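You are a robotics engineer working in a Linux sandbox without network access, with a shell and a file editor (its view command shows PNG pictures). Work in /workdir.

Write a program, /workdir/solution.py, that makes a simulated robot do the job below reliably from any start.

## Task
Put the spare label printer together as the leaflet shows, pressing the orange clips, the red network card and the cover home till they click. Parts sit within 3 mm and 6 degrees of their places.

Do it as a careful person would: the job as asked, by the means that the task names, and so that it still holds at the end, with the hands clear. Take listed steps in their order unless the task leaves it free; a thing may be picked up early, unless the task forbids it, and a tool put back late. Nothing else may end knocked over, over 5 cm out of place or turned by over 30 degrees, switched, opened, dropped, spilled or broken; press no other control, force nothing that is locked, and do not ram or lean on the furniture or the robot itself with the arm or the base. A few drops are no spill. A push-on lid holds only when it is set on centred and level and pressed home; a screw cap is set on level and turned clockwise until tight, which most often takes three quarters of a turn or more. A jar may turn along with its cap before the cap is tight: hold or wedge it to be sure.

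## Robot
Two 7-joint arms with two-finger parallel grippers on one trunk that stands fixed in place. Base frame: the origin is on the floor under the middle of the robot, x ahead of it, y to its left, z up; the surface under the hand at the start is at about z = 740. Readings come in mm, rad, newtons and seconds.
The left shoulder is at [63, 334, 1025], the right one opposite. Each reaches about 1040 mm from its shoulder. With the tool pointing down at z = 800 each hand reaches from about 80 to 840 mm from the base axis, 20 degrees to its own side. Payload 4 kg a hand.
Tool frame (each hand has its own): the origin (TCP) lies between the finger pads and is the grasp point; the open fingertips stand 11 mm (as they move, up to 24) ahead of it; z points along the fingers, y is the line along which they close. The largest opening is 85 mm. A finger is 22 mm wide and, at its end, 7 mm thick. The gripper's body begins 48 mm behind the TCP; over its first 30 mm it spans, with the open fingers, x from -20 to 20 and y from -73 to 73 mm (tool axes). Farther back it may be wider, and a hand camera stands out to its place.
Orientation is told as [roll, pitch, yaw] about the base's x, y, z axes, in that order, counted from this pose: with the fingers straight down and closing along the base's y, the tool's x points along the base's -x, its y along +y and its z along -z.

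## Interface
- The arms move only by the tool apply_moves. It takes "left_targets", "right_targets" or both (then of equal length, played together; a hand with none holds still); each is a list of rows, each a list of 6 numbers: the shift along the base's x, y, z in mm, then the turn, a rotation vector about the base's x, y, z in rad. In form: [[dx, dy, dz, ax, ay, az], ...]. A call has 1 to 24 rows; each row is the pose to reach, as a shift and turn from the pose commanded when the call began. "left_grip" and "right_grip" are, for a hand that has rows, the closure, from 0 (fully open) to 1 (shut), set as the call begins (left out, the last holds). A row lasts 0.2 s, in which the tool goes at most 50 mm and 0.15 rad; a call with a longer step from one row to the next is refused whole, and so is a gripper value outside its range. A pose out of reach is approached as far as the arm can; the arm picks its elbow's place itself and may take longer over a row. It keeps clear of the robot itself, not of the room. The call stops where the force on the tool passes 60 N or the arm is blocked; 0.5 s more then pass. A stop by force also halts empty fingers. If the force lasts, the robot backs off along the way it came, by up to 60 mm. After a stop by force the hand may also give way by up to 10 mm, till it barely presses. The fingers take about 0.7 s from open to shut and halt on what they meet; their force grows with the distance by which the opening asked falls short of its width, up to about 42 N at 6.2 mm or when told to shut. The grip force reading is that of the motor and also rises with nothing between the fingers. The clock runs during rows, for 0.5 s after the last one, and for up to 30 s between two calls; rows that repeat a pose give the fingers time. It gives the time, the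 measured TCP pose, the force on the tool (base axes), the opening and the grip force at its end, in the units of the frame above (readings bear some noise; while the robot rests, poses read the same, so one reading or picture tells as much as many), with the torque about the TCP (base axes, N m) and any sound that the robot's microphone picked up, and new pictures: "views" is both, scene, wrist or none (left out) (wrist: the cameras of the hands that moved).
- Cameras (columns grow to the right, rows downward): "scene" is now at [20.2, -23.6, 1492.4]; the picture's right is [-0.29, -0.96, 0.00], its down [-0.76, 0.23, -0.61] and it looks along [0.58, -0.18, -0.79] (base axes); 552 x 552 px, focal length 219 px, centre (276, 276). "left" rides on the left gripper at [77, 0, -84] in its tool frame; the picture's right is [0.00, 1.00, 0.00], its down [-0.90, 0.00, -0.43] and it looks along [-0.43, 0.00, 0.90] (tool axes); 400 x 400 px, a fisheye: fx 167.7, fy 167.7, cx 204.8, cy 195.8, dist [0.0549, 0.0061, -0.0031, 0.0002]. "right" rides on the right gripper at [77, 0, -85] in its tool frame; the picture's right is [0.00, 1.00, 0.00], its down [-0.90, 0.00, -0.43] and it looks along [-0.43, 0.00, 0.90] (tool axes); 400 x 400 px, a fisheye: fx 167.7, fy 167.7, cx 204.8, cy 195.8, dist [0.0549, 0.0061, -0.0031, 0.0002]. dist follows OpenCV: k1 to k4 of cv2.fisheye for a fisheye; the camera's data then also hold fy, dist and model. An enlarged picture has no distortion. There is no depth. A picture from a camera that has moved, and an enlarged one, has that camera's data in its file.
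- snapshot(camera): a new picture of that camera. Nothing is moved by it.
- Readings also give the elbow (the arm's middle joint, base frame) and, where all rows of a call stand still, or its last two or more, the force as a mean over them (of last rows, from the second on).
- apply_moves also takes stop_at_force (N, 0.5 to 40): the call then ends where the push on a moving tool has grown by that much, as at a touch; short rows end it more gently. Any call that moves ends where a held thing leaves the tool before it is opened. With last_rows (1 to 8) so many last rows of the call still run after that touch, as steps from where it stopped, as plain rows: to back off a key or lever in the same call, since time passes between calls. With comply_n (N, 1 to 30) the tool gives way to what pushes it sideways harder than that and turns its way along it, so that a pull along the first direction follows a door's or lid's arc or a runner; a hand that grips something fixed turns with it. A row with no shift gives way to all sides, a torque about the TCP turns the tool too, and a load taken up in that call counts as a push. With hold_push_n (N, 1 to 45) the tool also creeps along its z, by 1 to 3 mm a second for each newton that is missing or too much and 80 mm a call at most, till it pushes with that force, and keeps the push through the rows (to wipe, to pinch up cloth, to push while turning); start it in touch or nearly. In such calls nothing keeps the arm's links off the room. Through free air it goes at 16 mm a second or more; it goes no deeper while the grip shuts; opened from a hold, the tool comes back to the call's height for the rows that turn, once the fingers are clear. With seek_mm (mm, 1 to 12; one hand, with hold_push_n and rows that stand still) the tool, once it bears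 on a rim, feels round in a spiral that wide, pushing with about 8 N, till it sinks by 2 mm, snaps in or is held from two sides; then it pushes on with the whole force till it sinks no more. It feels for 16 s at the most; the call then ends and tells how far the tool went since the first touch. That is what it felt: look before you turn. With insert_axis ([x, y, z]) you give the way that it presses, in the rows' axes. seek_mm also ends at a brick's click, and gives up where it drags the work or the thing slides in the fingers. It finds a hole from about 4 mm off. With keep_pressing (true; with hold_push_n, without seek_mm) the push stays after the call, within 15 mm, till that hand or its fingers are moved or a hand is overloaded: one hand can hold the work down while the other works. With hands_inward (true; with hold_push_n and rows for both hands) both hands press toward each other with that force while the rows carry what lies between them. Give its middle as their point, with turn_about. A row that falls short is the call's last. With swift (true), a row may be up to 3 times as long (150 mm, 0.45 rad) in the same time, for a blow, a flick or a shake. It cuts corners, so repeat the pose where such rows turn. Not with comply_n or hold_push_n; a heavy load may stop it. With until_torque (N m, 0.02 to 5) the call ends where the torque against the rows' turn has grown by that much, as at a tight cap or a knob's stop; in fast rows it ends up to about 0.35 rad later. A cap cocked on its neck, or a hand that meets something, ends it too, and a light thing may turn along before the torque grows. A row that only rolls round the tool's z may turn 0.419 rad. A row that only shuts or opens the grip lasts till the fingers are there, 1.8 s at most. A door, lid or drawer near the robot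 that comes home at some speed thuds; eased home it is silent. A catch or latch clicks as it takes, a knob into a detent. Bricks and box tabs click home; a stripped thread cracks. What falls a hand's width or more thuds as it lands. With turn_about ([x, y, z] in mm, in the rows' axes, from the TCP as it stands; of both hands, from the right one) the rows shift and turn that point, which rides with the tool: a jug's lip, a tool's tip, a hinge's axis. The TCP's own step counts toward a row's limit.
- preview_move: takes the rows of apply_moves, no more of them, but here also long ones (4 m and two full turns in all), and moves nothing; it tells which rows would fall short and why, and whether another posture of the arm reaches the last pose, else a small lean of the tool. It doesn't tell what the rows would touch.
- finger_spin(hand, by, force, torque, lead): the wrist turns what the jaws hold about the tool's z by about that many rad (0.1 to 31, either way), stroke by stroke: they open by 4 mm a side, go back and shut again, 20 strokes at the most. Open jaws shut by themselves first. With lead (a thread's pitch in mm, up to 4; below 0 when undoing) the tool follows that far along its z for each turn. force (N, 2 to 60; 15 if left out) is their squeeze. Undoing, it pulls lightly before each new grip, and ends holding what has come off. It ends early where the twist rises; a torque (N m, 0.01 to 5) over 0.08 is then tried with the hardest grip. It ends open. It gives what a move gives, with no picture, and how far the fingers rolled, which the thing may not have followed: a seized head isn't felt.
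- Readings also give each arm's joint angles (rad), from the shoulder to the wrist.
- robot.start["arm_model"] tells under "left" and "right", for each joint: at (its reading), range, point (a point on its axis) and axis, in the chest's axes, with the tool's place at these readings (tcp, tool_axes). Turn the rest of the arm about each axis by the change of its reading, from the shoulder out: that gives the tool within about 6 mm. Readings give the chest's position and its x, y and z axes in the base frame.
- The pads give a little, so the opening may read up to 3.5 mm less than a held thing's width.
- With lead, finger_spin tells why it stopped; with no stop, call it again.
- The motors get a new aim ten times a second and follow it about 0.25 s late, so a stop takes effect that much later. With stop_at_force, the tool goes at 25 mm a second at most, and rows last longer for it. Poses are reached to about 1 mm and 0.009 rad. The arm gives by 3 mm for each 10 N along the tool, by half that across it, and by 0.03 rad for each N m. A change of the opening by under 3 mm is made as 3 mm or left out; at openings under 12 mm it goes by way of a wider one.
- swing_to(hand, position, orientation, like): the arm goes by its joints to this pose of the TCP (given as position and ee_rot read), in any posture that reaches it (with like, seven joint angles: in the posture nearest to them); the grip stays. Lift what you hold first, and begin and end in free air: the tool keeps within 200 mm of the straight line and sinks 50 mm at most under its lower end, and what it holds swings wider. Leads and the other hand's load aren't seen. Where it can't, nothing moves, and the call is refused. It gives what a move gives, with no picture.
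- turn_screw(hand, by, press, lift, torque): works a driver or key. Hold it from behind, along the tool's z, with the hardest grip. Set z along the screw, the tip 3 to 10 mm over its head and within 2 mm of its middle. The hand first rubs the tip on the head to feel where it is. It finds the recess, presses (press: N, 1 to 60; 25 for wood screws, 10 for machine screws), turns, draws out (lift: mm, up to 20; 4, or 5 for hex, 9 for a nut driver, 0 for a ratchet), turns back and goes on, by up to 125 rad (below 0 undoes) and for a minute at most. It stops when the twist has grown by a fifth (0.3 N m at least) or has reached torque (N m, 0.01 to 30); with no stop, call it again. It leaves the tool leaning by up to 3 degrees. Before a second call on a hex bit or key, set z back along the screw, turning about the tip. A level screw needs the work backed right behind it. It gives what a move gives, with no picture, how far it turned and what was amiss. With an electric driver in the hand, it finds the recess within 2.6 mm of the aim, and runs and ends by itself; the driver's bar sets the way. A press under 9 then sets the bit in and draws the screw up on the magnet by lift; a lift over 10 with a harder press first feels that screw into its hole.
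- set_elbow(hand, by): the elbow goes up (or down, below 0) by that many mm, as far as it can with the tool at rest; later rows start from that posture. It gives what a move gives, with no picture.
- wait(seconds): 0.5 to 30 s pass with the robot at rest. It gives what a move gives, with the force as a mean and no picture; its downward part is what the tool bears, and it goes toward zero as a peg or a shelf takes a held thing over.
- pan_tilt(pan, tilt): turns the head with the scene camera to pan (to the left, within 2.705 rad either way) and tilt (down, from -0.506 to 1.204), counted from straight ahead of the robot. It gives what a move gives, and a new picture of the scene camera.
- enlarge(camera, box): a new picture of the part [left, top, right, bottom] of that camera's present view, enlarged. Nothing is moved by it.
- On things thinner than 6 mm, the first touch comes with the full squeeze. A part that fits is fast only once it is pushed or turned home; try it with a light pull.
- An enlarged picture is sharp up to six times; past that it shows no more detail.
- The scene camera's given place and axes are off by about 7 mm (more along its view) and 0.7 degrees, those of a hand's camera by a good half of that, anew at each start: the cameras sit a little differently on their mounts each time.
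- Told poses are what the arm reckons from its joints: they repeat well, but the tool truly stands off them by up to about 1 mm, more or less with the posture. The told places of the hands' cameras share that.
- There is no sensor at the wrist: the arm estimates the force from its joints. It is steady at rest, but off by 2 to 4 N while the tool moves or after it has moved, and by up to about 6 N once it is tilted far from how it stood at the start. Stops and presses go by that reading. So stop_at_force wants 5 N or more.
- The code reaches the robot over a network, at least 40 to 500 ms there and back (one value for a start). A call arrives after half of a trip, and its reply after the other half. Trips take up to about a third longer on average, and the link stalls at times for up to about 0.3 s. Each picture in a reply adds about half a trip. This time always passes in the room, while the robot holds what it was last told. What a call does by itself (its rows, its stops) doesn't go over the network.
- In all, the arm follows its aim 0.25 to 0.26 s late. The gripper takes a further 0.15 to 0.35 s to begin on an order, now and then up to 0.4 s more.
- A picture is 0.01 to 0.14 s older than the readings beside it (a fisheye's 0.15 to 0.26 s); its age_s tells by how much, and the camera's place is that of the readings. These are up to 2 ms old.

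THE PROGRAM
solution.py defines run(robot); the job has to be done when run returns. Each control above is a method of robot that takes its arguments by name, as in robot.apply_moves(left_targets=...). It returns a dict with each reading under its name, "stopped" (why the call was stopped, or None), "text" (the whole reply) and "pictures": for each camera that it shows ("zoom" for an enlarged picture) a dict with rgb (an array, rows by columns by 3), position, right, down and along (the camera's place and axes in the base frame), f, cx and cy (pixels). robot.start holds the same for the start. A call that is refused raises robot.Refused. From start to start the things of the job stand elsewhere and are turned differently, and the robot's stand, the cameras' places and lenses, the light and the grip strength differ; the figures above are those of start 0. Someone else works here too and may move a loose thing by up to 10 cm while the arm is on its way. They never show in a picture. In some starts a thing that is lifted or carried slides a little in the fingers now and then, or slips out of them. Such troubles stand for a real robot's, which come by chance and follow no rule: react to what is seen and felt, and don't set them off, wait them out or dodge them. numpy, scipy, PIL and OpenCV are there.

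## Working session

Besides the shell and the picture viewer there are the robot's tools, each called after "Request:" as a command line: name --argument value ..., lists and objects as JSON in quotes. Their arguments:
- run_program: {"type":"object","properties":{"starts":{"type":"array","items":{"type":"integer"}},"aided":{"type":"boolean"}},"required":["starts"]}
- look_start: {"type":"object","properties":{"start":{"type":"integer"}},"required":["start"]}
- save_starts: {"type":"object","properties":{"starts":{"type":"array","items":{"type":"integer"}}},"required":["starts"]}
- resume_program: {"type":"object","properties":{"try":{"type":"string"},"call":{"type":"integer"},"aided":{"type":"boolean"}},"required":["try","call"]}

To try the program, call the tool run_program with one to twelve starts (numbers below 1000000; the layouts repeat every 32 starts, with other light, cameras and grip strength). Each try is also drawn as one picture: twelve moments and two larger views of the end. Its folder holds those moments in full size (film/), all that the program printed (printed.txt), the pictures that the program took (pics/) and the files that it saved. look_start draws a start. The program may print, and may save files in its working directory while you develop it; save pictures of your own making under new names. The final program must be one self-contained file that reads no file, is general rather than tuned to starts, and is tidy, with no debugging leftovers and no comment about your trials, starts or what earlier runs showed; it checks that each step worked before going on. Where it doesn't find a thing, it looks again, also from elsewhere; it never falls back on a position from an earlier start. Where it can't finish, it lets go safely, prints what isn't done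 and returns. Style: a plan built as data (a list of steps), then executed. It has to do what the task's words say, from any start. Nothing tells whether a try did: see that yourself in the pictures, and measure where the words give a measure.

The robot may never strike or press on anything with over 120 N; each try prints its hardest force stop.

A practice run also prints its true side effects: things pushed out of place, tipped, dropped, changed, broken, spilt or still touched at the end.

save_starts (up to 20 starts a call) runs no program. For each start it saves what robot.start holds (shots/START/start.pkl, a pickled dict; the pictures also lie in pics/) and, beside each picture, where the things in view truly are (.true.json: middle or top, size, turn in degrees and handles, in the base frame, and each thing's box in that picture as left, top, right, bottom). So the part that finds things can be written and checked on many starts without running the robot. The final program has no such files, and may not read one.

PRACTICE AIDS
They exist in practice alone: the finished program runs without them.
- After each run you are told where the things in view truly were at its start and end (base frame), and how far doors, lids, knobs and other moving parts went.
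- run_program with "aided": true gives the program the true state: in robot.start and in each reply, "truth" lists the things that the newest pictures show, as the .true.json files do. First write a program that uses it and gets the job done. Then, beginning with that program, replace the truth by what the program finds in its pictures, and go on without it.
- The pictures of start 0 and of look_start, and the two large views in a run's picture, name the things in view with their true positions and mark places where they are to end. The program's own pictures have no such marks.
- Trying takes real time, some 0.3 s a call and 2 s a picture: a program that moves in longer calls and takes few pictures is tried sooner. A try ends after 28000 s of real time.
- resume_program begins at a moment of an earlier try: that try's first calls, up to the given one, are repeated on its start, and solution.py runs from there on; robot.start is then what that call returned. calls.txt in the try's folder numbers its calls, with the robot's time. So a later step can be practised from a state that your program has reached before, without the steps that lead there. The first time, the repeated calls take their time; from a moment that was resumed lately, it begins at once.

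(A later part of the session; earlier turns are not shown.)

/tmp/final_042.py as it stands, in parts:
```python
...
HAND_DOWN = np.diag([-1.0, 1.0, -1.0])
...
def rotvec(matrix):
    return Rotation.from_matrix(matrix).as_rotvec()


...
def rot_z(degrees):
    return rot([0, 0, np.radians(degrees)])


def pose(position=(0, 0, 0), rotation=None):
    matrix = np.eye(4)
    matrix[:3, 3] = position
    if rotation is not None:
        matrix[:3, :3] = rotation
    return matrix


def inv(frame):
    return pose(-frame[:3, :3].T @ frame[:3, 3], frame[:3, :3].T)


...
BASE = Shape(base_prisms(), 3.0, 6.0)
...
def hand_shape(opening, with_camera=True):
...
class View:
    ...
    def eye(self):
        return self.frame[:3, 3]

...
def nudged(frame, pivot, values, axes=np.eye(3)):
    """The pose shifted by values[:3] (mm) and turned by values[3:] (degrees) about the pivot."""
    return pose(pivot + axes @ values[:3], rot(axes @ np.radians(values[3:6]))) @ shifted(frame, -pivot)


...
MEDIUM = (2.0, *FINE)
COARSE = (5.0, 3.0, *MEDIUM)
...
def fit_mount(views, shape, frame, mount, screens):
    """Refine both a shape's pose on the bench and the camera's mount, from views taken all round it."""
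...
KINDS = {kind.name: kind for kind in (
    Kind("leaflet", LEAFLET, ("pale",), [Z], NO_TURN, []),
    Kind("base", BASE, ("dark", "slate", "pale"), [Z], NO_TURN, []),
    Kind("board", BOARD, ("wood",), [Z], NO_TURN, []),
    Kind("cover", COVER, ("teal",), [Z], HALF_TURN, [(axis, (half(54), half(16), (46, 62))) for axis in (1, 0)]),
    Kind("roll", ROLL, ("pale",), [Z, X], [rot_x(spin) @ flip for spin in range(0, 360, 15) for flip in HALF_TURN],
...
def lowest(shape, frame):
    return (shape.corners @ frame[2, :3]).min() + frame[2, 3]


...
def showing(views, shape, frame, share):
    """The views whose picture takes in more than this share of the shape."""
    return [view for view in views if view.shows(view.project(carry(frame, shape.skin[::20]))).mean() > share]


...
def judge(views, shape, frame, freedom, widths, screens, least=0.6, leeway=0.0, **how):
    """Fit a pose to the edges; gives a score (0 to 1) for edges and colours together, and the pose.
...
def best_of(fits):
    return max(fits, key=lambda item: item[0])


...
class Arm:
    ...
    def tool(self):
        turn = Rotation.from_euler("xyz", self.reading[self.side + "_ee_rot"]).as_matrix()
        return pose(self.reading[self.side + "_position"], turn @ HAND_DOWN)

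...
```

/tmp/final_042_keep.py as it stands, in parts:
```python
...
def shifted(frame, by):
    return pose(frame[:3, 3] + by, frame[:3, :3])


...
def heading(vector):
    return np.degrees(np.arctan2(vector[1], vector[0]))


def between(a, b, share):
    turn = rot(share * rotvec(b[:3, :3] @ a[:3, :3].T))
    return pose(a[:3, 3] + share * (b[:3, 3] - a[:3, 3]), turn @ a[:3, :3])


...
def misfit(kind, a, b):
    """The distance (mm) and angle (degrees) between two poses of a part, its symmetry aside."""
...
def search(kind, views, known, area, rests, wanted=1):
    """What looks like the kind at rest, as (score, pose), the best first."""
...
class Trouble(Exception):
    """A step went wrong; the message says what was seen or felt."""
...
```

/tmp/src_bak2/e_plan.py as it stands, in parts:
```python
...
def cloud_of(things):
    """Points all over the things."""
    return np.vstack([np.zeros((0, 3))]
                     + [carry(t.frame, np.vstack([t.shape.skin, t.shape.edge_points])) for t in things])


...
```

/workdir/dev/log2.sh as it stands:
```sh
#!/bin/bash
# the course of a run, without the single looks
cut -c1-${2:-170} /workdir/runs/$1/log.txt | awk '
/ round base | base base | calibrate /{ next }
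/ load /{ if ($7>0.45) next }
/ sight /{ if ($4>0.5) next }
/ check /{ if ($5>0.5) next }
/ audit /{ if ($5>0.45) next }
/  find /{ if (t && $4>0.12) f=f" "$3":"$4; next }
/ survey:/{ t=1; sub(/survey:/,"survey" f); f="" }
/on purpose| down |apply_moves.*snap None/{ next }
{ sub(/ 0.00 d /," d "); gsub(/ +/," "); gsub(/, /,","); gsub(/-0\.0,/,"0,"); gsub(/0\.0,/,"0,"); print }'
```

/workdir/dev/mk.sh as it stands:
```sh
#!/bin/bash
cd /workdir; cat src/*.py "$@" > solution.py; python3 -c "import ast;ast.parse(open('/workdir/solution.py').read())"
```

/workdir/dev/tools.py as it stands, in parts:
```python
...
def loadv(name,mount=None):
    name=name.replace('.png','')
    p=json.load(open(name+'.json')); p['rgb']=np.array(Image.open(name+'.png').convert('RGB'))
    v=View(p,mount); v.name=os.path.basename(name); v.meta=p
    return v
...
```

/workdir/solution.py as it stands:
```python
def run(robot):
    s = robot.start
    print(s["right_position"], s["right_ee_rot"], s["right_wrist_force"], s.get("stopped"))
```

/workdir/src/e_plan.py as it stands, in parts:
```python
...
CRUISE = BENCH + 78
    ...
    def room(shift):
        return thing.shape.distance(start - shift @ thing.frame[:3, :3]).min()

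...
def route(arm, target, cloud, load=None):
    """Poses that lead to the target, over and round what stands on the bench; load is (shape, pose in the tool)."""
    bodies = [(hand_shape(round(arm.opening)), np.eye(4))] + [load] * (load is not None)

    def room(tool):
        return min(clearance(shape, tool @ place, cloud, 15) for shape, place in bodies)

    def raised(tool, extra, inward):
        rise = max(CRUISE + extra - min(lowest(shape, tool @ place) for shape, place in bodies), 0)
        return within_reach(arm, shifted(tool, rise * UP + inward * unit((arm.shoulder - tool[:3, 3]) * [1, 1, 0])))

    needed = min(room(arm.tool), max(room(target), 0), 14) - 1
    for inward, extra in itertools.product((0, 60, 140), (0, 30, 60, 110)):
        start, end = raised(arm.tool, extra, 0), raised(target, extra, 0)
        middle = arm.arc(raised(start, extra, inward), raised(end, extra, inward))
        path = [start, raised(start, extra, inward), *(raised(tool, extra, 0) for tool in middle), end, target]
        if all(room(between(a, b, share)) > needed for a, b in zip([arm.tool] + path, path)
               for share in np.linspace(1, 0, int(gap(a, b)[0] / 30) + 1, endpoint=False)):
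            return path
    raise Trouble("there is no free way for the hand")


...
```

```bash
cd /workdir; cp /tmp/final_042.py solution.py; export OMP_NUM_THREADS=1 OPENBLAS_NUM_THREADS=1; cat dev/tools.py; cat > /tmp/t61.py <<'E'
exec(open('/workdir/dev/tools.py').read())
name='043_start61'; F0=pose((648,-308,740),rot_z(88))
cam=pose([77,0,-85],Rotation.from_matrix(np.array([[0,1,0],[-0.9,0,-0.43],[-0.43,0,0.9]]).T).as_matrix())
files=sorted(glob.glob(f'/workdir/runs/{name}/pics/*_zoom.png'),key=lambda f:int(os.path.basename(f).split('_')[0]))
def L(i,m=None,o=60):
    v=loadv(files[i],m); v.tool=v.told@inv(cam); v.screens=[(hand_shape(o,False),v.tool)]; return v
V=[L(i) for i in range(32)]
F,M,s=fit_mount(V[28:]+showing(V[:28],BASE,F0,.6),BASE,F0,np.eye(4),[])
K=KINDS['cover']
v=L(164,M,16); start=pose((623,-638,790),rot_z(-129))
sc,fr=best_of(judge([v],K.shape,start,(5,5,5,3,3,3),w,[],0.1,0.5) for w in (COARSE,MEDIUM))
place=inv(v.tool)@fr; print(164,round(sc,2),place[:3,3].round(1),np.degrees(rotvec(place[:3,:3]@HAND_DOWN)).round(1), 'lowest',lowest(K.shape,fr).round(1))
v=L(165,M,16)
for fr0 in [v.tool@place]+[nudged(v.tool@place,v.tool[:3,3],np.r_[0,0,dz,0,a,0],v.tool[:3,:3]) for a in (-5,0,5) for dz in (0,5)]:
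    sc,fr=best_of(judge([v],K.shape,fr0,(5,.5,5,.5,8,.5),w,[],0.1,0.5,axes=v.tool[:3,:3],pivot=v.tool[:3,3]) for w in (COARSE,MEDIUM))
    p=inv(v.tool)@fr; print(165,round(sc,2),(p[:3,3]-place[:3,3]).round(1),np.degrees(rotvec(p[:3,:3]@place[:3,:3].T)).round(1),'lowest',lowest(K.shape,fr).round(1))
E
python3 /tmp/t61.py; python3 - <<'E'
import glob,os
from PIL import Image
import numpy as np
F=sorted(glob.glob('/workdir/runs/043_start61/pics/*_zoom.png'),key=lambda f:int(os.path.basename(f).split('_')[0]))
Image.fromarray(np.hstack([np.array(Image.open(F[i]).convert('RGB').resize((600,600))) for i in (164,165)])).save('/tmp/m.png')
E
```

```text
import json,glob,sys,os,time
from PIL import Image, ImageDraw
_src=''.join(open(f).read() for f in sorted(glob.glob('/workdir/src/*.py')))
exec(compile(_src,'src','exec'))
def rot_y(d): return rot([0,np.radians(d),0])
def loadv(name,mount=None):
    name=name.replace('.png','')
    p=json.load(open(name+'.json')); p['rgb']=np.array(Image.open(name+'.png').convert('RGB'))
    v=View(p,mount); v.name=os.path.basename(name); v.meta=p
    return v
def overlay(v,items,scale=2,gamma=0.7):
    im=(255*(v.rgb/255.)**gamma).astype(np.uint8)
    im=cv2.resize(im,None,fx=scale,fy=scale,interpolation=cv2.INTER_CUBIC)
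    cols=[(255,0,255),(255,255,0),(0,255,255),(255,0,0),(0,255,0)]
    for k,(sh,fr) in enumerate(items):
        ch=sh.visible_edges(carry(inv(fr),v.eye)); w=carry(fr,sh.edge_points[ch])
        if not len(w): continue
        w=w[~v.screened(w,[it for j,it in enumerate(items) if j!=k])]
        for p in v.project(w):
            x,y=(p+.5)*scale-.5
            if 0<=x<im.shape[1]-1 and 0<=y<im.shape[0]-1: im[int(round(y)),int(round(x))]=cols[k%5]; 
            if scale>=2 and 0<=x<im.shape[1]-2 and 0<=y<im.shape[0]-2: im[int(y):int(y)+2,int(x):int(x)+2]=cols[k%5]
    cv2.putText(im,getattr(v,'name',''),(3,12),0,0.4,(255,255,0))
    return im
def ortho(v,frame,axis,level,r1,r2,ppm=6,gamma=0.6,grid=10):
    a=np.arange(r1[0],r1[1],1/ppm); b=np.arange(r2[1],r2[0],-1/ppm)
    A,B=np.meshgrid(a,b); P=np.zeros(A.shape+(3,)); ac=[i for i in range(3) if i!=axis]
    P[...,ac[0]]=A;P[...,ac[1]]=B;P[...,axis]=level
    px=v.project(carry(frame,P)).astype(np.float32)
    im=cv2.remap(v.rgb,px[...,0],px[...,1],cv2.INTER_CUBIC)
    im=(255*(im/255.)**gamma).astype(np.uint8)
    for x in range(int(np.ceil(r1[0]/grid)*grid),int(r1[1]),grid):
        u=int(round((x-r1[0])*ppm)); im[::4,u]=(255,255,0); cv2.putText(im,str(x),(u+1,10),0,0.33,(255,255,0))
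    for y in range(int(np.ceil(r2[0]/grid)*grid),int(r2[1]),grid):
        u=min(int(round((r2[1]-y)*ppm)),im.shape[0]-1); im[u,::4]=(255,255,0); cv2.putText(im,str(y),(1,u-2),0,0.33,(255,255,0))
    cv2.putText(im,f"{getattr(v,'name','')} {'xyz'[axis]}={level}",(30,24),0,0.4,(0,255,255))
    return im
def grid(ims,cols,out='/tmp/m.png'):
    h=max(i.shape[0] for i in ims);w=max(i.shape[1] for i in ims);rows=-(-len(ims)//cols)
    M=np.zeros((h*rows,w*cols,3),np.uint8)
    for k,i in enumerate(ims): M[(k//cols)*h:(k//cols)*h+i.shape[0],(k%cols)*w:(k%cols)*w+i.shape[1]]=i
    Image.fromarray(M).save(out)
def ps(T): return f"{np.round(T[:3,3],2)} rot {np.round(Rotation.from_matrix(T[:3,:3]).as_euler('xyz',degrees=True),2)}"
def tri(V,F,obs):
    A=np.zeros((3,3));b=np.zeros(3);L=[]
    for n,px in obs.items():
        v=V[n];d=v.rays(np.array(px,float));P=np.eye(3)-np.outer(d,d);A+=P;b+=P@v.eye;L.append((P,v.eye))
    X=np.linalg.solve(A,b)
    return np.round(carry(inv(F),X),1),np.round([np.linalg.norm(P@(X-e)) for P,e in L],1)
def refine_params(build,P,free,sets,widths=(1.5,1,0.6,0.4,0.3,0.3),pvs=(0.4,0.08),mount_prior=(4,0.6),fprior=ON_BENCH,pprior=2.0,step=1.5):
    """sets: list of dict(views,F,M). Refines params, frames, mounts and a small per-camera-position error."""
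    for width in widths:
        S=Shape(build(P),step,50)
        # barycentric description
        def pts(prisms):
            out=np.zeros((len(S.edge_points),3))
            for i,(pi,ei,sh) in enumerate(bary):
                e=prisms[pi].edges[ei]; out[i]=e[0]+sh*(e[1]-e[0])
            return out
        bary=[]
        for p,w,pi in zip(S.edge_points,S.edge_ways,S.edge_prism):
            E=S.prisms[pi].edges; a=np.array([e[0] for e in E]); b=np.array([e[1] for e in E])
            t=((p-a)*(b-a)).sum(1)/((b-a)**2).sum(1); d=np.linalg.norm(a+np.clip(t,0,1)[:,None]*(b-a)-p,axis=1); k=d.argmin(); bary.append((pi,k,t[k]))
        p0=pts(S.prisms); dP=[(pts(build({**P,k:P[k]+0.01}))-p0)/0.01 for k in free]
        n=len(free); prior=[pprior]*n; rows=[]; groups={}
        for s in sets:
            s['o']=len(prior); prior+=list(s.get('fprior',fprior))+[mount_prior[0]]*3+[mount_prior[1]]*3
            s.setdefault('err',{})
            for v in s['views']:
                g=tuple(np.round(v.told[:3,3]/3)); 
                g=next((h for h in s['err'] if np.abs(np.subtract(h,g)).max()<=1),g); v.g=g
                s['err'].setdefault(g,np.zeros(6))
                if (id(s),g) not in groups: groups[(id(s),g)]=len(prior); prior+=[pvs[0]]*3+[pvs[1]]*3
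        N=len(prior); prior=np.array(prior,float); cur=np.zeros(N)
        pv=lambda x:pose(x[:3],rot(np.radians(x[3:])))
        for s in sets:
            for v in s['views']:
                e=s['err'][v.g]; v.mount=s['M']@pv(e); t=Trace(v,S,s['F'],2.5*width)
                if not len(t.points): continue
                J=np.zeros((len(t.points),N)); T=inv(v.frame)@s['F']
                for k in range(n): J[:,k]=((v.pixels(carry(T,t.points+0.01*dP[k][t.chosen]))-t.pixels)*t.normals).sum(1)/0.01
                piv=carry(s['F'],S.middle); g=groups[(id(s),v.g)]; cur[g:g+6]=e
                for k in range(6):
                    x=np.eye(6)[k]*0.01
                    J[:,s['o']+k]=t.offsets(nudged(s['F'],piv,x))/0.01
                    J[:,s['o']+6+k]=J[:,g+k]=t.offsets(s['F'],v.mount@pv(x))/0.01
                rows.append((t,J/t.scale[:,None]))
        x=np.zeros(N)
        for it in range(8):
            A=np.diag(1/prior**2); b=-(x+cur)/prior**2; tr=[]
            for t,J in rows:
                m,w=t.pull(t.scale*(J@x),width); tr.append(w); w=w/max(width,.5)**2/4
                A+=J.T@(w[:,None]*J); b+=J.T@(w*m)
            x+=np.linalg.solve(A,b)
        P={**P,**{k:P[k]+x[i] for i,k in enumerate(free)}}
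        for s in sets:
            s['F']=nudged(s['F'],carry(s['F'],S.middle),x[s['o']:s['o']+6]); s['M']=s['M']@pv(x[s['o']+6:s['o']+12])
            for g in s['err']: k=groups[(id(s),g)]; s['err'][g]=s['err'][g]+x[k:k+6]
            for v in s['views']: v.mount=s['M']@pv(s['err'][v.g])
        print(width,'support',np.concatenate(tr).mean().round(3))
    sd=np.sqrt(np.diag(np.linalg.inv(A)))
    print(', '.join(f'{k}={P[k]:.2f}'+(f'(+-{sd[i]:.1f})' if sd[i]>0.25 else '') for i,k in enumerate(free)))
    for s in sets: print(ps(s['F']),'|',ps(s['M']),'| err rms',np.round(np.sqrt(np.mean(np.array(list(s['err'].values()))**2,0)),2))
    return P
import pickle
NAMES={'spare printer base':'base','platen roller':'roller','print head':'head','peel bar':'bar','narrow label roll':'roll','roll guide':'guide','battery pack':'battery','bearing clip':'clip','network card':'card','spare printer cover':'cover','parts board':'board'}
def truth_of(s):
    out=[]
    for t in json.load(open(f'/workdir/data/{s}/truth.json')):
        if not any(o['name']==t['name'] and np.linalg.norm(np.subtract(o['centre'],t['centre']))<5 for o in out): out.append(t)
    return out
def dataset(s,pat='s*',mount=None):
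    if mount is None and os.path.exists(f'/workdir/data/cal{s}.pkl'): mount=pickle.load(open(f'/workdir/data/cal{s}.pkl','rb'))['M']
    V=[]
    for f in sorted(glob.glob(f'/workdir/data/{s}/{pat}.png')):
        if not os.path.exists(f[:-4]+'.json'): continue
        v=loadv(f,mount); v.tool=np.array(v.meta['tool']); v.screens=[(hand_shape(85,False),v.tool)]; V.append(v)
    return V
def true_pose(t):
    n=NAMES.get(t['name'],t['name']); c=np.array(t['centre'],float); y=t['yaw']
    sh=globals()[n.upper()]
    if n in('roller','roll'): R=rot_z(y-90)
    elif n=='card': R=rot_z(y)@rot_y(-90)
    else: R=rot_z(y)
    p=c-R@sh.middle
    if n in('base','board','leaflet','cover','bar','guide','battery','clip'): p[2]=t['foot_top_z'][0]
    return sh,pose(p,R)
def seeing(V,sh,F,share=0.6):
    return [v for v in V if v.shows(v.project(carry(F,sh.skin[::max(1,len(sh.skin)//100)]))).mean()>share]
import io,contextlib
def qfit(*a,**k):
    buf=io.StringIO()
    with contextlib.redirect_stdout(buf): P=refine_params(*a,**k)
    print([l for l in buf.getvalue().split('\n') if 'rms' not in l][-3:-1]); return P
def fitted(s): return [(n,globals()[n.upper()],G) for n,G,sup in pickle.load(open(f'/workdir/data/fit{s}.pkl','rb'))]
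def part_sets(name,starts=range(16),share=0.9):
    sets=[]
    for s in starts:
        V=dataset(s)
        for n,sh,G in fitted(s):
            if n==name and (n!='head' or abs(G[2,3]-740)<1.5):
                W=[v for v in seeing(V,sh,G,share)]
                if n=='head': G=pose([*G[:2,3],740],rot_z(heading(G[:3,0])))
                sets.append(dict(views=W,F=G,M=V[0].mount,fprior=np.array([2,2,.3,.01,.01,2]))); break
    return sets
def true_near(truth,kind,middle):
    c=[t for t in truth or [] if NAMES.get(t['name'],t['name'])==kind]
    if not c: return None
    return min(c,key=lambda t:np.linalg.norm(np.subtract(t['centre'],middle)))Traceback (most recent call last):
  File "/tmp/t61.py", line 11, in <module>
    sc,fr=best_of(judge([v],K.shape,start,(5,5,5,3,3,3),w,[],0.1,0.5) for w in (COARSE,MEDIUM))
          ~~~~~~~^^^^^^^^^^^^^^^^^^^^^^^^^^^^^^^^^^^^^^^^^^^^^^^^^^^^^^^^^^^^^^^^^^^^^^^^^^^^^^
  File "src", line 832, in best_of
  File "/tmp/t61.py", line 11, in <genexpr>
    sc,fr=best_of(judge([v],K.shape,start,(5,5,5,3,3,3),w,[],0.1,0.5) for w in (COARSE,MEDIUM))
                  ~~~~~^^^^^^^^^^^^^^^^^^^^^^^^^^^^^^^^^^^^^^^^^^^^^^
  File "src", line 828, in judge
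  File "src", line 681, in likeness
  File "src", line 676, in coverage
  File "src", line 670, in agreement
  File "src", line 339, in coloured
  File "src", line 339, in <genexpr>
    val = self.func(instance)
  File "src", line 335, in shares
AttributeError: 'NoneType' object has no attribute 'astype'
```

View /tmp/m.png

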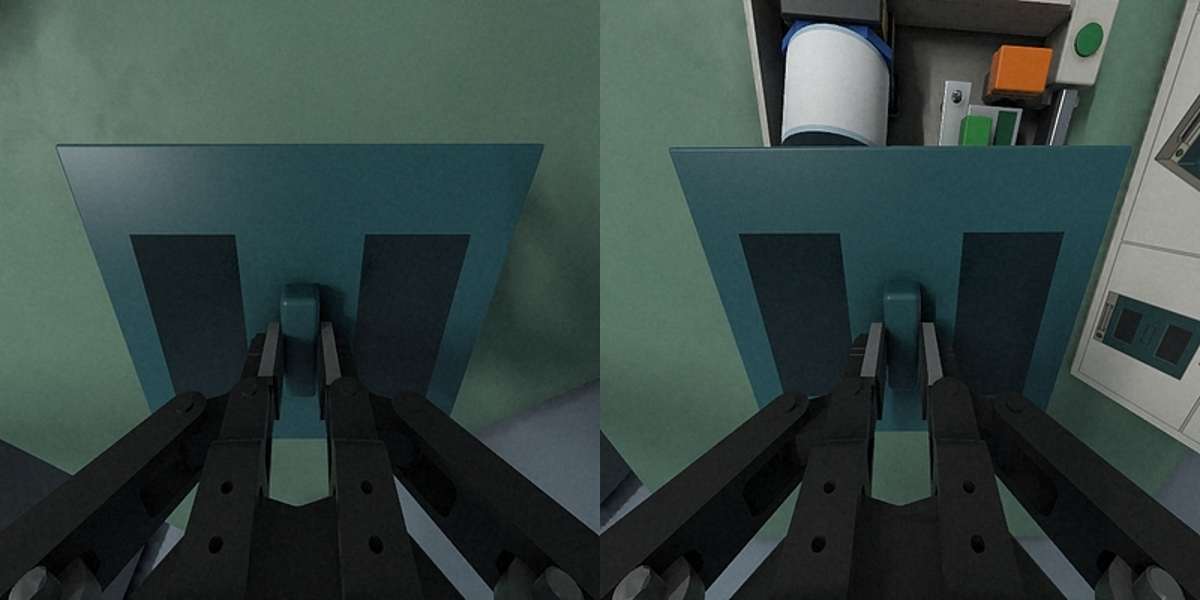

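```bash
cd /workdir; export OMP_NUM_THREADS=1 OPENBLAS_NUM_THREADS=1; sed -i "s/^K=KINDS\['cover'\]/K=KINDS['cover']; bc=bench_colour(V[:28]); _L=L\ndef L(*a):\n    v=_L(*a); v.bench=bc; return v/" /tmp/t61.py; python3 /tmp/t61.py
```

```text
164 0.77 [ 0.2 -0.2 75.8] [-0.1  0.4  0. ] lowest 788.4
165 0.8 [-0.1 -0.3  5.4] [ 0.3 -0.1 -0.2] lowest 818.7
165 0.8 [-0.1 -0.3  5.4] [ 0.3 -0.1 -0.2] lowest 818.7
165 0.8 [-0.1 -0.3  5.4] [ 0.3 -0.1 -0.2] lowest 818.7
165 0.8 [-0.1 -0.3  5.4] [ 0.3 -0.1 -0.2] lowest 818.7
165 0.8 [-0.1 -0.3  5.4] [ 0.3 -0.1 -0.2] lowest 818.7
165 0.8 [-0.1 -0.3  5.4] [ 0.3 -0.1 -0.2] lowest 818.7
165 0.8 [-0.1 -0.3  5.4] [ 0.3 -0.1 -0.2] lowest 818.7
```

```bash
cd /workdir; export OMP_NUM_THREADS=1 OPENBLAS_NUM_THREADS=1; grep -n CRUISE src/*.py; cat runs/0[23]*/log.txt runs/04*/log.txt 2>/dev/null | grep ' load ' | python3 -c "
import sys,re,ast
rows=[]
for l in sys.stdin:
    m=re.search(r'load \S+ \S+ (\w+) (\S+) d (\[.*?\]) a (\[.*?\])',l)
    if m:
        d=ast.literal_eval(m[3]);a=ast.literal_eval(m[4])
        if float(m[2])>0.45 and (max(map(abs,d))>3 or max(map(abs,a))>5): rows.append((m[1],m[2],d,a))
print(len(rows))
for r in sorted(rows): print(*r)
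"
cat >> /tmp/t61.py <<'E'
S=[L(i,M,85) for i in range(167,195)]; R=[L(i,M,34) for i in range(195,199)]
G,M2,s=fit_mount(R+showing(S,BASE,F,.6),BASE,F,M,[]); print('base',round(s,2),(G-F)[:3,3].round(1),round(heading(G[:3,0])-heading(F[:3,0]),1))
for v in R: v.mount=M2
for st in PLAN[:-1]:
    k=KINDS[st.kind]; home=G@st.place
    others=[(KINDS[o.kind].shape,G@o.place) for o in PLAN[:-1] if o is not st]+[(BASE,G)]
    a,_=judge(R,k.shape,home,(0.5,)*6,FINE,others,0.2,0.4); b,fr=judge(R,k.shape,home,(3,3,5,5,5,3),COARSE,others,0.2,0.4)
    print(st.label,round(a,2),round(b,2),np.round(misfit(k,fr,home),1))
E
python3 /tmp/t61.py | tail -11
```

```text
src/e_plan.py:5:CRUISE = BENCH + 78
src/e_plan.py:180:        rise = max(CRUISE + extra - min(lowest(shape, tool @ place) for shape, place in bodies), 0)
src/g_work.py:137:            elif arm.tool[2, 3] < CRUISE + 20:
src/g_work.py:186:        high = max(CRUISE + 8 - lowest(thing.shape, move.goal), step.sink + 20)
0
base 0.46 [-3.2 10.9  0. ] -3.4
platen roller 0.5 0.5 [2.5 1.5]
left clip 0.67 0.67 [0.5 1.3]
right clip 0.69 0.69 [0.3 1.1]
print head 0.79 0.79 [0.7 1. ]
peel bar 0.62 0.61 [1.8 0.7]
label roll 0.58 0.79 [3.  0.2]
left guide 0.84 0.84 [0.9 0.7]
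right guide 0.62 0.62 [0.4 0.4]
network card 0.76 0.75 [0.9 0.9]
battery 0.56 0.52 [2.1 3.9]
```

```bash
cd /workdir; ls runs/*/log.txt | wc -l; grep -h 'load' runs/03[0-7]*/log.txt | head -3; cat runs/*/log.txt 2>/dev/null | grep ' load ' | python3 -c "
import sys,re,ast
rows=[];n=0
for l in sys.stdin:
    m=re.search(r'load \S+ \S+ (\w+) (\S+) d (\[.*?\]) a (\[.*?\])',l)
    if m:
        n+=1
        d=ast.literal_eval(m[3]);a=ast.literal_eval(m[4])
        if float(m[2])>0.45 and (max(map(abs,d))>3 or max(map(abs,a))>5): rows.append((m[1],m[2],d,a))
print(n,len(rows))
for r in sorted(rows)[:70]: print(*r)
"
```

```text
79
    4 load 0.75 0.75 0.76 roller 0.75 d [-0.2, -0.5, 0.0] a [0.0, -0.4, 0.1]
    5 load 0.76 0.76 0.77 roller 0.76 d [0.1, 0.1, 0.0] a [0.0, -0.1, -0.0]
    7 load 0.76 0.76 0.76 roller 0.76 d [0.2, 0.0, 0.0] a [-0.0, 0.2, 0.1]
209 10
bar 0.50 [-8.4, -0.5, -23.9] [0.3, -40.9, 1.1]
bar 0.69 [0.9, 0.3, -7.6] [-0.0, 0.2, 0.1]
bar 0.70 [-1.0, 0.3, 4.0] [-0.0, 0.7, -0.3]
card 0.52 [-0.4, 0.0, 5.3] [-0.0, 3.1, 0.0]
clip 0.46 [-0.6, 0.2, -6.7] [0.1, 27.9, -0.1]
clip 0.48 [6.7, -0.1, 5.6] [0.0, 60.6, -0.0]
clip 0.50 [-0.5, 0.2, -2.5] [-0.1, -21.7, 0.1]
clip 0.55 [-1.0, 0.1, -1.3] [-0.0, -22.6, 0.0]
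clip 0.57 [0.4, -0.4, 4.6] [-0.0, -52.4, -0.2]
clip 0.68 [-2.0, -0.3, 3.5] [0.0, 0.8, -0.1]
```

```bash
cd /workdir; cat runs/*/log.txt 2>/dev/null | grep ' load ' | python3 -c "
import sys,re,ast
rows=[];n=0
for l in sys.stdin:
    m=re.search(r' ([a-z]+) (\S+) d (\[.*?\]) a (\[.*?\])',l)
    if m:
        n+=1
        d=ast.literal_eval(m[3]);a=ast.literal_eval(m[4])
        if float(m[2])>0.5 and (max(map(abs,d))>3 or max(map(abs,a))>5): rows.append((m[1],m[2],d,a))
print(n,len(rows))
for r in sorted(rows)[:90]: print(*r)
" | tr -d ' ' | paste - - | cut -c1-150
```

```text
276040	bar0.69[0.9,0.3,-7.6][-0.0,0.2,0.1]
bar0.70[-1.0,0.3,4.0][-0.0,0.7,-0.3]	bar0.80[0.0,-0.2,3.9][-0.0,0.2,0.0]
battery0.71[0.0,-0.3,5.5][-0.0,0.4,-0.0]	battery0.77[-0.1,0.1,4.3][-0.0,-0.1,0.0]
battery0.78[-0.0,-0.1,5.9][-0.0,0.3,-0.1]	battery0.91[0.0,0.1,4.9][-0.0,0.3,0.1]
card0.52[-0.4,0.0,5.3][-0.0,3.1,0.0]	card0.72[0.1,0.3,3.2][-0.0,2.3,0.0]
card0.73[-1.9,-0.1,3.7][0.0,0.8,-0.1]	card0.81[-2.6,-0.5,3.1][0.0,0.7,-0.1]
card0.81[-2.2,-0.5,3.3][-0.0,0.7,-0.1]	card0.81[-0.1,0.0,4.5][-0.0,-0.0,-0.1]
card0.81[-0.1,0.3,6.0][0.0,-0.9,-0.0]	card0.82[-2.9,0.0,3.9][0.1,0.6,0.1]
card0.84[-3.3,-0.1,3.0][-0.0,0.4,-0.0]	card0.84[-0.2,-0.1,4.8][-0.0,-0.5,-0.1]
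clip0.55[-1.0,0.1,-1.3][-0.0,-22.6,0.0]	clip0.57[0.4,-0.4,4.6][-0.0,-52.4,-0.2]
clip0.60[6.5,-0.1,-0.2][-0.0,22.5,0.2]	clip0.68[-2.0,-0.3,3.5][0.0,0.8,-0.1]
clip0.85[-2.6,-0.9,5.2][0.0,3.3,0.0]	clip0.86[0.0,-0.0,3.2][0.0,0.0,-0.0]
clip0.88[-1.3,0.2,3.1][-0.0,3.1,-0.0]	cover0.57[0.3,-0.5,5.4][0.0,0.4,0.1]
cover0.58[0.4,-0.7,6.1][0.1,0.7,0.0]	cover0.59[-0.0,-0.3,5.0][-0.0,-0.1,0.1]
cover0.64[-1.9,0.2,6.8][0.1,-0.3,-0.1]	cover0.68[0.4,0.2,8.7][-0.1,0.9,-0.0]
cover0.76[0.1,-0.2,5.7][0.0,0.1,0.1]	guide0.77[-0.2,0.2,3.7][0.0,-1.0,-0.1]
guide0.77[-0.0,0.5,6.9][0.0,-0.1,0.1]	guide0.77[0.1,-0.0,4.5][-0.0,1.4,0.1]
guide0.79[0.2,-0.6,11.5][0.0,-0.1,1.1]	guide0.81[-2.1,-0.1,7.4][-0.1,-1.1,0.2]
guide0.83[0.8,-0.0,7.5][0.1,-3.5,0.3]	head0.68[-0.0,0.2,7.0][0.0,-0.1,0.1]
roll0.73[0.2,-0.3,-20.4][-0.0,-25.3,0.0]	roll0.76[-0.4,0.9,-10.8][0.0,2.6,0.5]
roller0.71[0.0,0.0,3.8][-0.0,-0.2,-0.0]	
```

```bash
cd /workdir; python3 - <<'E'
p='src/e_plan.py'; s=open(p).read()
s=s.replace("""CRUISE = BENCH + 78
""","""CRUISE = BENCH + 78
# How far a carried part may sink in the fingers unnoticed
SLIDE = 13.0
""")
old=s[s.index("    needed = min(room(arm.tool), max(room(target), 0), 14) - 1\n"):s.index('    raise Trouble("there is no free way for the hand")')]
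new='''    def is_free(path, least, sag=0.0):
        return all(room(shifted(between(a, b, share), -sag * UP)) > least for a, b in zip(path, path[1:])
                   for share in np.linspace(1, 0, int(gap(a, b)[0] / 30) + 1, endpoint=False))

    needed = min(room(arm.tool), max(room(target), 0), 14) - 1
    for inward, extra in itertools.product((0, 60, 140), (0, 30, 60, 110)):
        start, end = raised(arm.tool, extra, 0), raised(target, extra, 0)
        middle = arm.arc(raised(start, extra, inward), raised(end, extra, inward))
        aloft = [start, raised(start, extra, inward), *(raised(tool, extra, 0) for tool in middle), end]
        if is_free([arm.tool, *aloft, target], needed) and (load is None or is_free(aloft, min(needed, 0), SLIDE)):
            return [*aloft, target]
'''
s=s.replace(old,new); open(p,'w').write(s)
p='src/g_work.py'; s=open(p).read()
s=s.replace("""        high = max(CRUISE + 8 - lowest(thing.shape, move.goal), step.sink + 20)
""","""        top = cloud_of([bench.base] + [t for t in bench.things if t.seated])[:, 2].max()
        high = max(max(CRUISE, top + SLIDE) + 8 - lowest(thing.shape, move.goal), step.sink + 20)
""")
open(p,'w').write(s)
E
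grep -n -A8 'def cloud_of' src/*.py; grep -n -A5 'def shifted' src/*.py; dev/mk.sh dev/note.py
```

```text
src/c2_kinds.py:59:def cloud_of(things):
src/c2_kinds.py-60-    """Points all over the things."""
src/c2_kinds.py-61-    return np.vstack([np.zeros((0, 3))]
src/c2_kinds.py-62-                     + [carry(t.frame, np.vstack([t.shape.skin, t.shape.edge_points])) for t in things])
src/c2_kinds.py-63-
src/c2_kinds.py-64-
src/c2_kinds.py-65-def lowest(shape, frame):
src/c2_kinds.py-66-    return (shape.corners @ frame[2, :3]).min() + frame[2, 3]
src/c2_kinds.py-67-
src/a_geom.py:51:def shifted(frame, by):
src/a_geom.py-52-    return pose(frame[:3, 3] + by, frame[:3, :3])
src/a_geom.py-53-
src/a_geom.py-54-
src/a_geom.py-55-def unit(vectors):
src/a_geom.py-56-    return vectors / np.maximum(np.linalg.norm(vectors, axis=-1, keepdims=True), 1e-9)
```

Request:
run_program --starts '[61,93]'

```text
start 61: the program ran to its end; ended at 1927 s after 1074 calls; force stops 0; side effects: none; picture: runs/050_start61/film.png
truly, at the start (base frame, mm): spare printer base middle [648.0, -308.0, 767.0], turned 88.0 degrees; platen roller middle [535.0, -66.0, 757.0], turned -5.0 degrees; print head middle [410.0, -195.0, 751.0], turned 82.0 degrees; peel bar middle [429.0, -52.0, 754.0], turned -69.0 degrees; narrow label roll middle [709.0, -82.0, 777.0], turned -5.0 degrees; roll guide middle [816.0, 138.0, 767.0], turned -155.0 degrees; roll guide middle [537.0, 109.0, 767.0], turned 4.0 degrees; battery pack middle [299.0, -438.0, 768.0], turned -86.0 degrees; bearing clip middle [449.0, -371.0, 748.0], turned 5.0 degrees; bearing clip middle [537.0, -452.0, 748.0], turned 130.0 degrees; network card middle [668.0, 102.0, 746.0], turned 135.0 degrees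; spare printer cover middle [622.0, -640.0, 771.0], turned -129.0 degrees; parts board middle [635.0, -76.0, 746.0], turned -95.0 degrees; thumb nut middle [573.0, 178.0, 748.0], turned 90.0 degrees; thumb nut middle [515.0, 178.0, 748.0], turned 90.0 degrees; thumb nut middle [573.0, 238.0, 748.0], turned 90.0 degrees
truly, at the end (base frame, mm): spare printer base middle [648.0, -308.0, 767.0], turned 88.0 degrees; platen roller middle [702.0, -312.0, 772.0], turned 178.0 degrees; print head middle [686.0, -308.0, 791.0], turned 88.0 degrees; peel bar middle [741.0, -311.0, 766.0], turned -92.0 degrees; narrow label roll middle [598.0, -306.0, 792.0], turned 178.0 degrees; roll guide middle [600.0, -269.0, 779.0], turned 88.0 degrees; roll guide middle [598.0, -342.0, 779.0], turned -92.0 degrees; battery pack middle [601.0, -244.0, 780.0], turned 88.0 degrees; bearing clip middle [704.0, -264.0, 789.0], turned 88.0 degrees; bearing clip middle [701.0, -355.0, 789.0], turned 88.0 degrees; network card middle [596.0, -368.0, 778.0], turned 88.0 degrees; spare printer cover middle [636.0, -307.0, 816.0], turned -92.0 degrees; thumb nut middle [515.0, 238.0, 748.0], turned 90.0 degrees; guide rail middle [640.0, 355.0, 756.0], turned 0.0 degrees; thumb nut middle [573.0, 238.0, 748.0], turned 90.0 degrees; guide rail middle [640.0, 303.0, 756.0], turned 0.0 degrees
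network card: the card slipped out of the fingers
cover: the cover is not where it was
The printer is put together. [710 s real, 571 in calls]

start 93: the program ran to its end; ended at 3034 s after 1598 calls; force stops 0; side effects: none; picture: runs/050_start93/film.png
truly, at the start (base frame, mm): spare printer base middle [648.0, -308.0, 767.0], turned 88.0 degrees; platen roller middle [535.0, -66.0, 757.0], turned -5.0 degrees; print head middle [410.0, -195.0, 751.0], turned 82.0 degrees; peel bar middle [429.0, -52.0, 754.0], turned -69.0 degrees; narrow label roll middle [709.0, -82.0, 777.0], turned -5.0 degrees; roll guide middle [816.0, 138.0, 767.0], turned -155.0 degrees; roll guide middle [537.0, 109.0, 767.0], turned 4.0 degrees; battery pack middle [299.0, -438.0, 768.0], turned -86.0 degrees; bearing clip middle [449.0, -371.0, 748.0], turned 5.0 degrees; bearing clip middle [537.0, -452.0, 748.0], turned 130.0 degrees; network card middle [668.0, 102.0, 746.0], turned 135.0 degrees; spare printer cover middle [622.0, -640.0, 771.0], turned -129.0 degrees; parts board middle [635.0, -76.0, 746.0], turned -95.0 degrees; thumb nut middle [515.0, 178.0, 748.0], turned 90.0 degrees; thumb nut middle [573.0, 178.0, 748.0], turned 90.0 degrees; thumb nut middle [515.0, 238.0, 748.0], turned 90.0 degrees
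truly, at the end (base frame, mm): spare printer base middle [649.0, -308.0, 767.0], turned 88.0 degrees; platen roller middle [703.0, -312.0, 772.0], turned 178.0 degrees; print head middle [686.0, -309.0, 791.0], turned 88.0 degrees; peel bar middle [741.0, -311.0, 766.0], turned 88.0 degrees; narrow label roll middle [599.0, -306.0, 792.0], turned -2.0 degrees; roll guide middle [600.0, -270.0, 779.0], turned 88.0 degrees; roll guide middle [598.0, -342.0, 779.0], turned -92.0 degrees; battery pack middle [601.0, -244.0, 780.0], turned 88.0 degrees; bearing clip middle [704.0, -264.0, 789.0], turned 88.0 degrees; bearing clip middle [701.0, -355.0, 789.0], turned 88.0 degrees; network card middle [596.0, -368.0, 778.0], turned -92.0 degrees; spare printer cover middle [636.0, -307.0, 816.0], turned -92.0 degrees; thumb nut middle [515.0, 238.0, 748.0], turned 90.0 degrees; guide rail middle [640.0, 355.0, 756.0], turned 0.0 degrees; thumb nut middle [573.0, 238.0, 748.0], turned 90.0 degrees; guide rail middle [640.0, 303.0, 756.0], turned 0.0 degrees
peel bar: the bar slipped out of the fingers
peel bar: the bar is not where it was
cover: the cover slipped out of the fingers
The printer is put together. [1325 s real, 982 in calls]
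```

```bash
cd /workdir; dev/log2.sh 050_start61 | tail -22; echo; dev/log2.sh 050_start93; for r in 050_start61 050_start93; do grep ' base base ' runs/$r/log.txt | tail -9 | cut -c1-90; done
```

```text
card via right 8.4 36.0 (54,46) [0. 1.] 0.0
 ! apply_moves 1167.6 None stopped in row 22 (right hand): the held thing left the tool; the commanded pose is now the measured one
network card: the card slipped out of the fingers
 85 examine card 0.64 d [-1.5,0.2,-0.1] a [-0.2,-0.4,0.4]
 85 survey 1:0.67 [('card',[263,54,745],[1.0,-0.01,-0.01])] 14 21655
card via right 18.3 36.0 (54,46) [0. 1.] 0.0
card via right 8.4 36.0 (54,46) [0. 1.] 0.0
network card direct right 2.1 36.0 (54,46)
 100 in card d [0.6,-0.3,3.5] a [0.1,-0.1,-0.2]
 100 pressed snap card d [0.4,-0.6,-1.1] a [0.1,-0.1,-0.3]
battery direct right 4.3 50.0 (68,60)
 108 in battery d [-0.2,0.5,4.4] a [0.1,-0.2,0.1]
 112 in battery d [-0.1,0.7,-0.9] a [0.2,-0.2,0.3]
cover direct right 2.0 16.0 (34,26)
 115 sight cover 0.35 d [0,0,-0.0] a [0,0,-0.0]
cover: the cover is not where it was
 116 examine cover 0.56 d [-0.7,0.1,-0.0] a [0,0,-0.0]
 116 survey 1:0.60 [('cover',[654,-732,771],[0,0,1.0])] 14 22199
cover direct right 3.2 54.0 (72,64)
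 123 in cover d [0.3,-0.2,1.6] a [0.1,-0.1,0.1]
 123 pressed snap cover d [0.2,-0.7,0.3] a [-0.4,0,0.1]
The printer is put together.

 1 examine bar 0.56 d [0.4,0.2,-1.5] a [-0.2,0.4,-0.0]
 1 survey [] 14 26112
platen roller direct right 3.8 16.0 (34,26)
 8 in roller d [0.5,-0.1,0.1] a [-0.2,0.2,-0.0]
left clip direct right 2.5 20.0 (38,30)
 16 in clip d [0.2,-0.7,1.0] a [0,0.1,0.1]
 16 pressed snap clip d [0,-0.9,-0.2] a [-0.2,0,0.1]
right clip direct right 2.5 20.0 (38,30)
 24 in clip d [0.2,-0.8,1.0] a [-0.2,0.2,-0.0]
 24 pressed snap clip d [0.1,-0.7,-0.3] a [-0.2,0.1,-0.0]
print head direct right 2.7 16.0 (34,26)
 32 in head d [0.3,-0.3,0.6] a [0.1,0,-0.0]
peel bar direct right 2.0 10.0 (28,20)
 ! apply_moves 606.0 None stopped in row 3 (right hand): the held thing left the tool; the commanded pose is now the measured one
peel bar: the bar slipped out of the fingers
 36 examine bar 0.56 d [0,0,-1.1] a [0,0.1,-0.0]
 36 survey 2:0.54 [('bar',[421,-50,745],[0,1.0,0.0])] 14 20784
bar via right 22.4 28.0 (46,38) [0. 1.] 0.0
bar via right 6.7 10.0 (28,20) [0. 1.] 0.0
 41 sight bar 0.33 d [0,-1.4,0.2] a [-0.5,0,-0.0]
peel bar: the bar is not where it was
 42 examine bar 0.38 d [0,-0.1,-0.6] a [-1.8,0,0.0]
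 42 examine bar 0.38 d [0,0,-0.6] a [-1.9,0,0.0]
 42 examine bar 0.17 d [-48.6,9.7,2.5] a [-7.6,71.5,-157.9]
 42 examine bar 0.44 d [-31.5,-13.3,-1.1] a [48.5,10.1,75.8]
 42 survey 0:0.35 1:0.19 2:0.38 2:0.21 3:0.21 3:0.20 [('bar',[599,-239,789],[-0.01,0.91,-0.41])] 14 26294
bar via drag [ 6. -34. 0.]
 43 examine bar 0.33 d [2.6,10.3,26.9] a [-29.9,-2.5,-3.3]
 43 survey 0:0.25 [] 14 23044
bar via drag [ 18. -30. 0.]
 44 examine bar 0.22 d [9.7,21.1,24.9] a [-23.6,4.5,43.8]
 44 examine bar 0.17 d [-26.4,0.5,-13.5] a [71.4,-74.1,98.3]
 44 examine bar 0.41 d [0,-0.2,-0.3] a [0.4,0,0.0]
 44 audit 0.66 head 0.36 d [-2.2,-2.0,6.6] a [6.6,-10,-1.2]
 44 survey 0:0.16 1:0.15 2:0.38 2:0.16 [] 14 19830
head via right 5.4 16.0 (34,26) [0. 1.] 0.0
 49 survey [] 14 20069
print head direct right 2.7 16.0 (34,26)
 56 in head d [-0.3,-0.2,0.1] a [0.2,0.5,0.3]
bar via right 7.0 10.0 (28,20) [0. 1.] 0.0
 58 sight bar 0.33 d [0,-0.2,-0.7] a [0.9,0,-0.0]
 59 sight bar 0.34 d [0,-0.2,-0.7] a [0.8,0,-0.0]
peel bar direct right 2.0 10.0 (28,20)
 68 in bar d [-0.3,-0.5,-0.6] a [0,0.1,0.1]
label roll direct right 1.5 52.0 (70,62)
 76 in roll d [0.4,0,0.3] a [0.1,-0.1,-0.2]
left guide direct right 5.9 60.0 (78,65)
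 84 in guide d [-0.5,0.4,0.6] a [0.2,0.2,-0.0]
guide via right 8.0 60.0 (78,70) [0. 1.] 0.0
right guide direct right 5.9 60.0 (78,65)
 96 in guide d [0.2,-0.4,0.7] a [0,0,-0.2]
card via right 19.9 52.0 (70,62) [0. 1.] 0.0
card via right 8.4 36.0 (54,46) [0. 1.] 0.0
network card direct right 2.1 36.0 (54,46)
 112 in card d [-0.5,0,3.4] a [0.1,-0.3,-0.0]
 112 pressed snap card d [-0.5,0.2,-1.4] a [0.1,-0.3,-0.0]
battery direct right 4.3 50.0 (68,60)
 120 in battery d [0.5,0.3,0.2] a [0.2,0,0.2]
cover direct right 2.0 16.0 (34,26)
cover: the cover slipped out of the fingers
 124 examine cover 0.55 d [0,-0.1,-0.0] a [0,0,0.0]
 124 survey 1:0.61 [('cover',[623,-640,771],[0,0,1.0])] 14 19805
cover direct right 2.0 16.0 (34,26)
 131 in cover d [-0.2,-0.2,1.6] a [0.1,0,-0.0]
 131 pressed snap cover d [0.1,-0.1,0.2] a [0,0,-0.0]
The printer is put together.
   74 base base 0.75 d [-0.1, -0.0, -0.0] a [-0.0, 0.0, 0.0]
   76 base base 0.70 d [0.1, -0.2, 0.0] a [-0.0, 0.0, 0.0]
   98 base base 0.69 d [-0.3, -0.3, -0.0] a [0.0, -0.0, -0.1]
  100 base base 0.62 d [0.2, -0.3, -0.0] a [0.0, -0.0, -0.1]
  106 base base 0.78 d [-0.1, -0.4, -0.1] a [0.0, 0.0, -0.0]
  108 base base 0.67 d [-0.2, 0.1, -0.0] a [0.0, -0.0, -0.0]
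  110 base base 0.77 d [-0.0, 0.1, -0.0] a [0.0, 0.0, 0.0]
  112 base base 0.70 d [0.2, -0.1, -0.0] a [0.0, -0.0, -0.0]
  121 base base 0.73 d [0.1, -0.5, 0.0] a [0.0, 0.0, 0.0]
   82 base base 0.81 d [0.0, 0.1, 0.0] a [-0.0, 0.0, -0.0]
   84 base base 0.77 d [0.0, 0.0, 0.2] a [0.0, 0.0, 0.0]
   94 base base 0.73 d [-0.1, -0.0, 0.0] a [-0.0, 0.0, 0.0]
   96 base base 0.69 d [0.2, -0.3, -0.1] a [0.0, 0.0, 0.0]
  110 base base 0.69 d [-0.1, -0.2, -0.0] a [-0.0, -0.0, -0.1]
  112 base base 0.59 d [0.1, 0.2, -0.0] a [-0.0, -0.0, -0.0]
  118 base base 0.77 d [-0.1, -0.4, 0.1] a [-0.0, 0.0, -0.0]
  120 base base 0.65 d [-0.2, 0.5, 0.1] a [-0.0, 0.0, 0.0]
  129 base base 0.76 d [0.1, -0.1, -0.0] a [-0.0, 0.0, 0.0]
```

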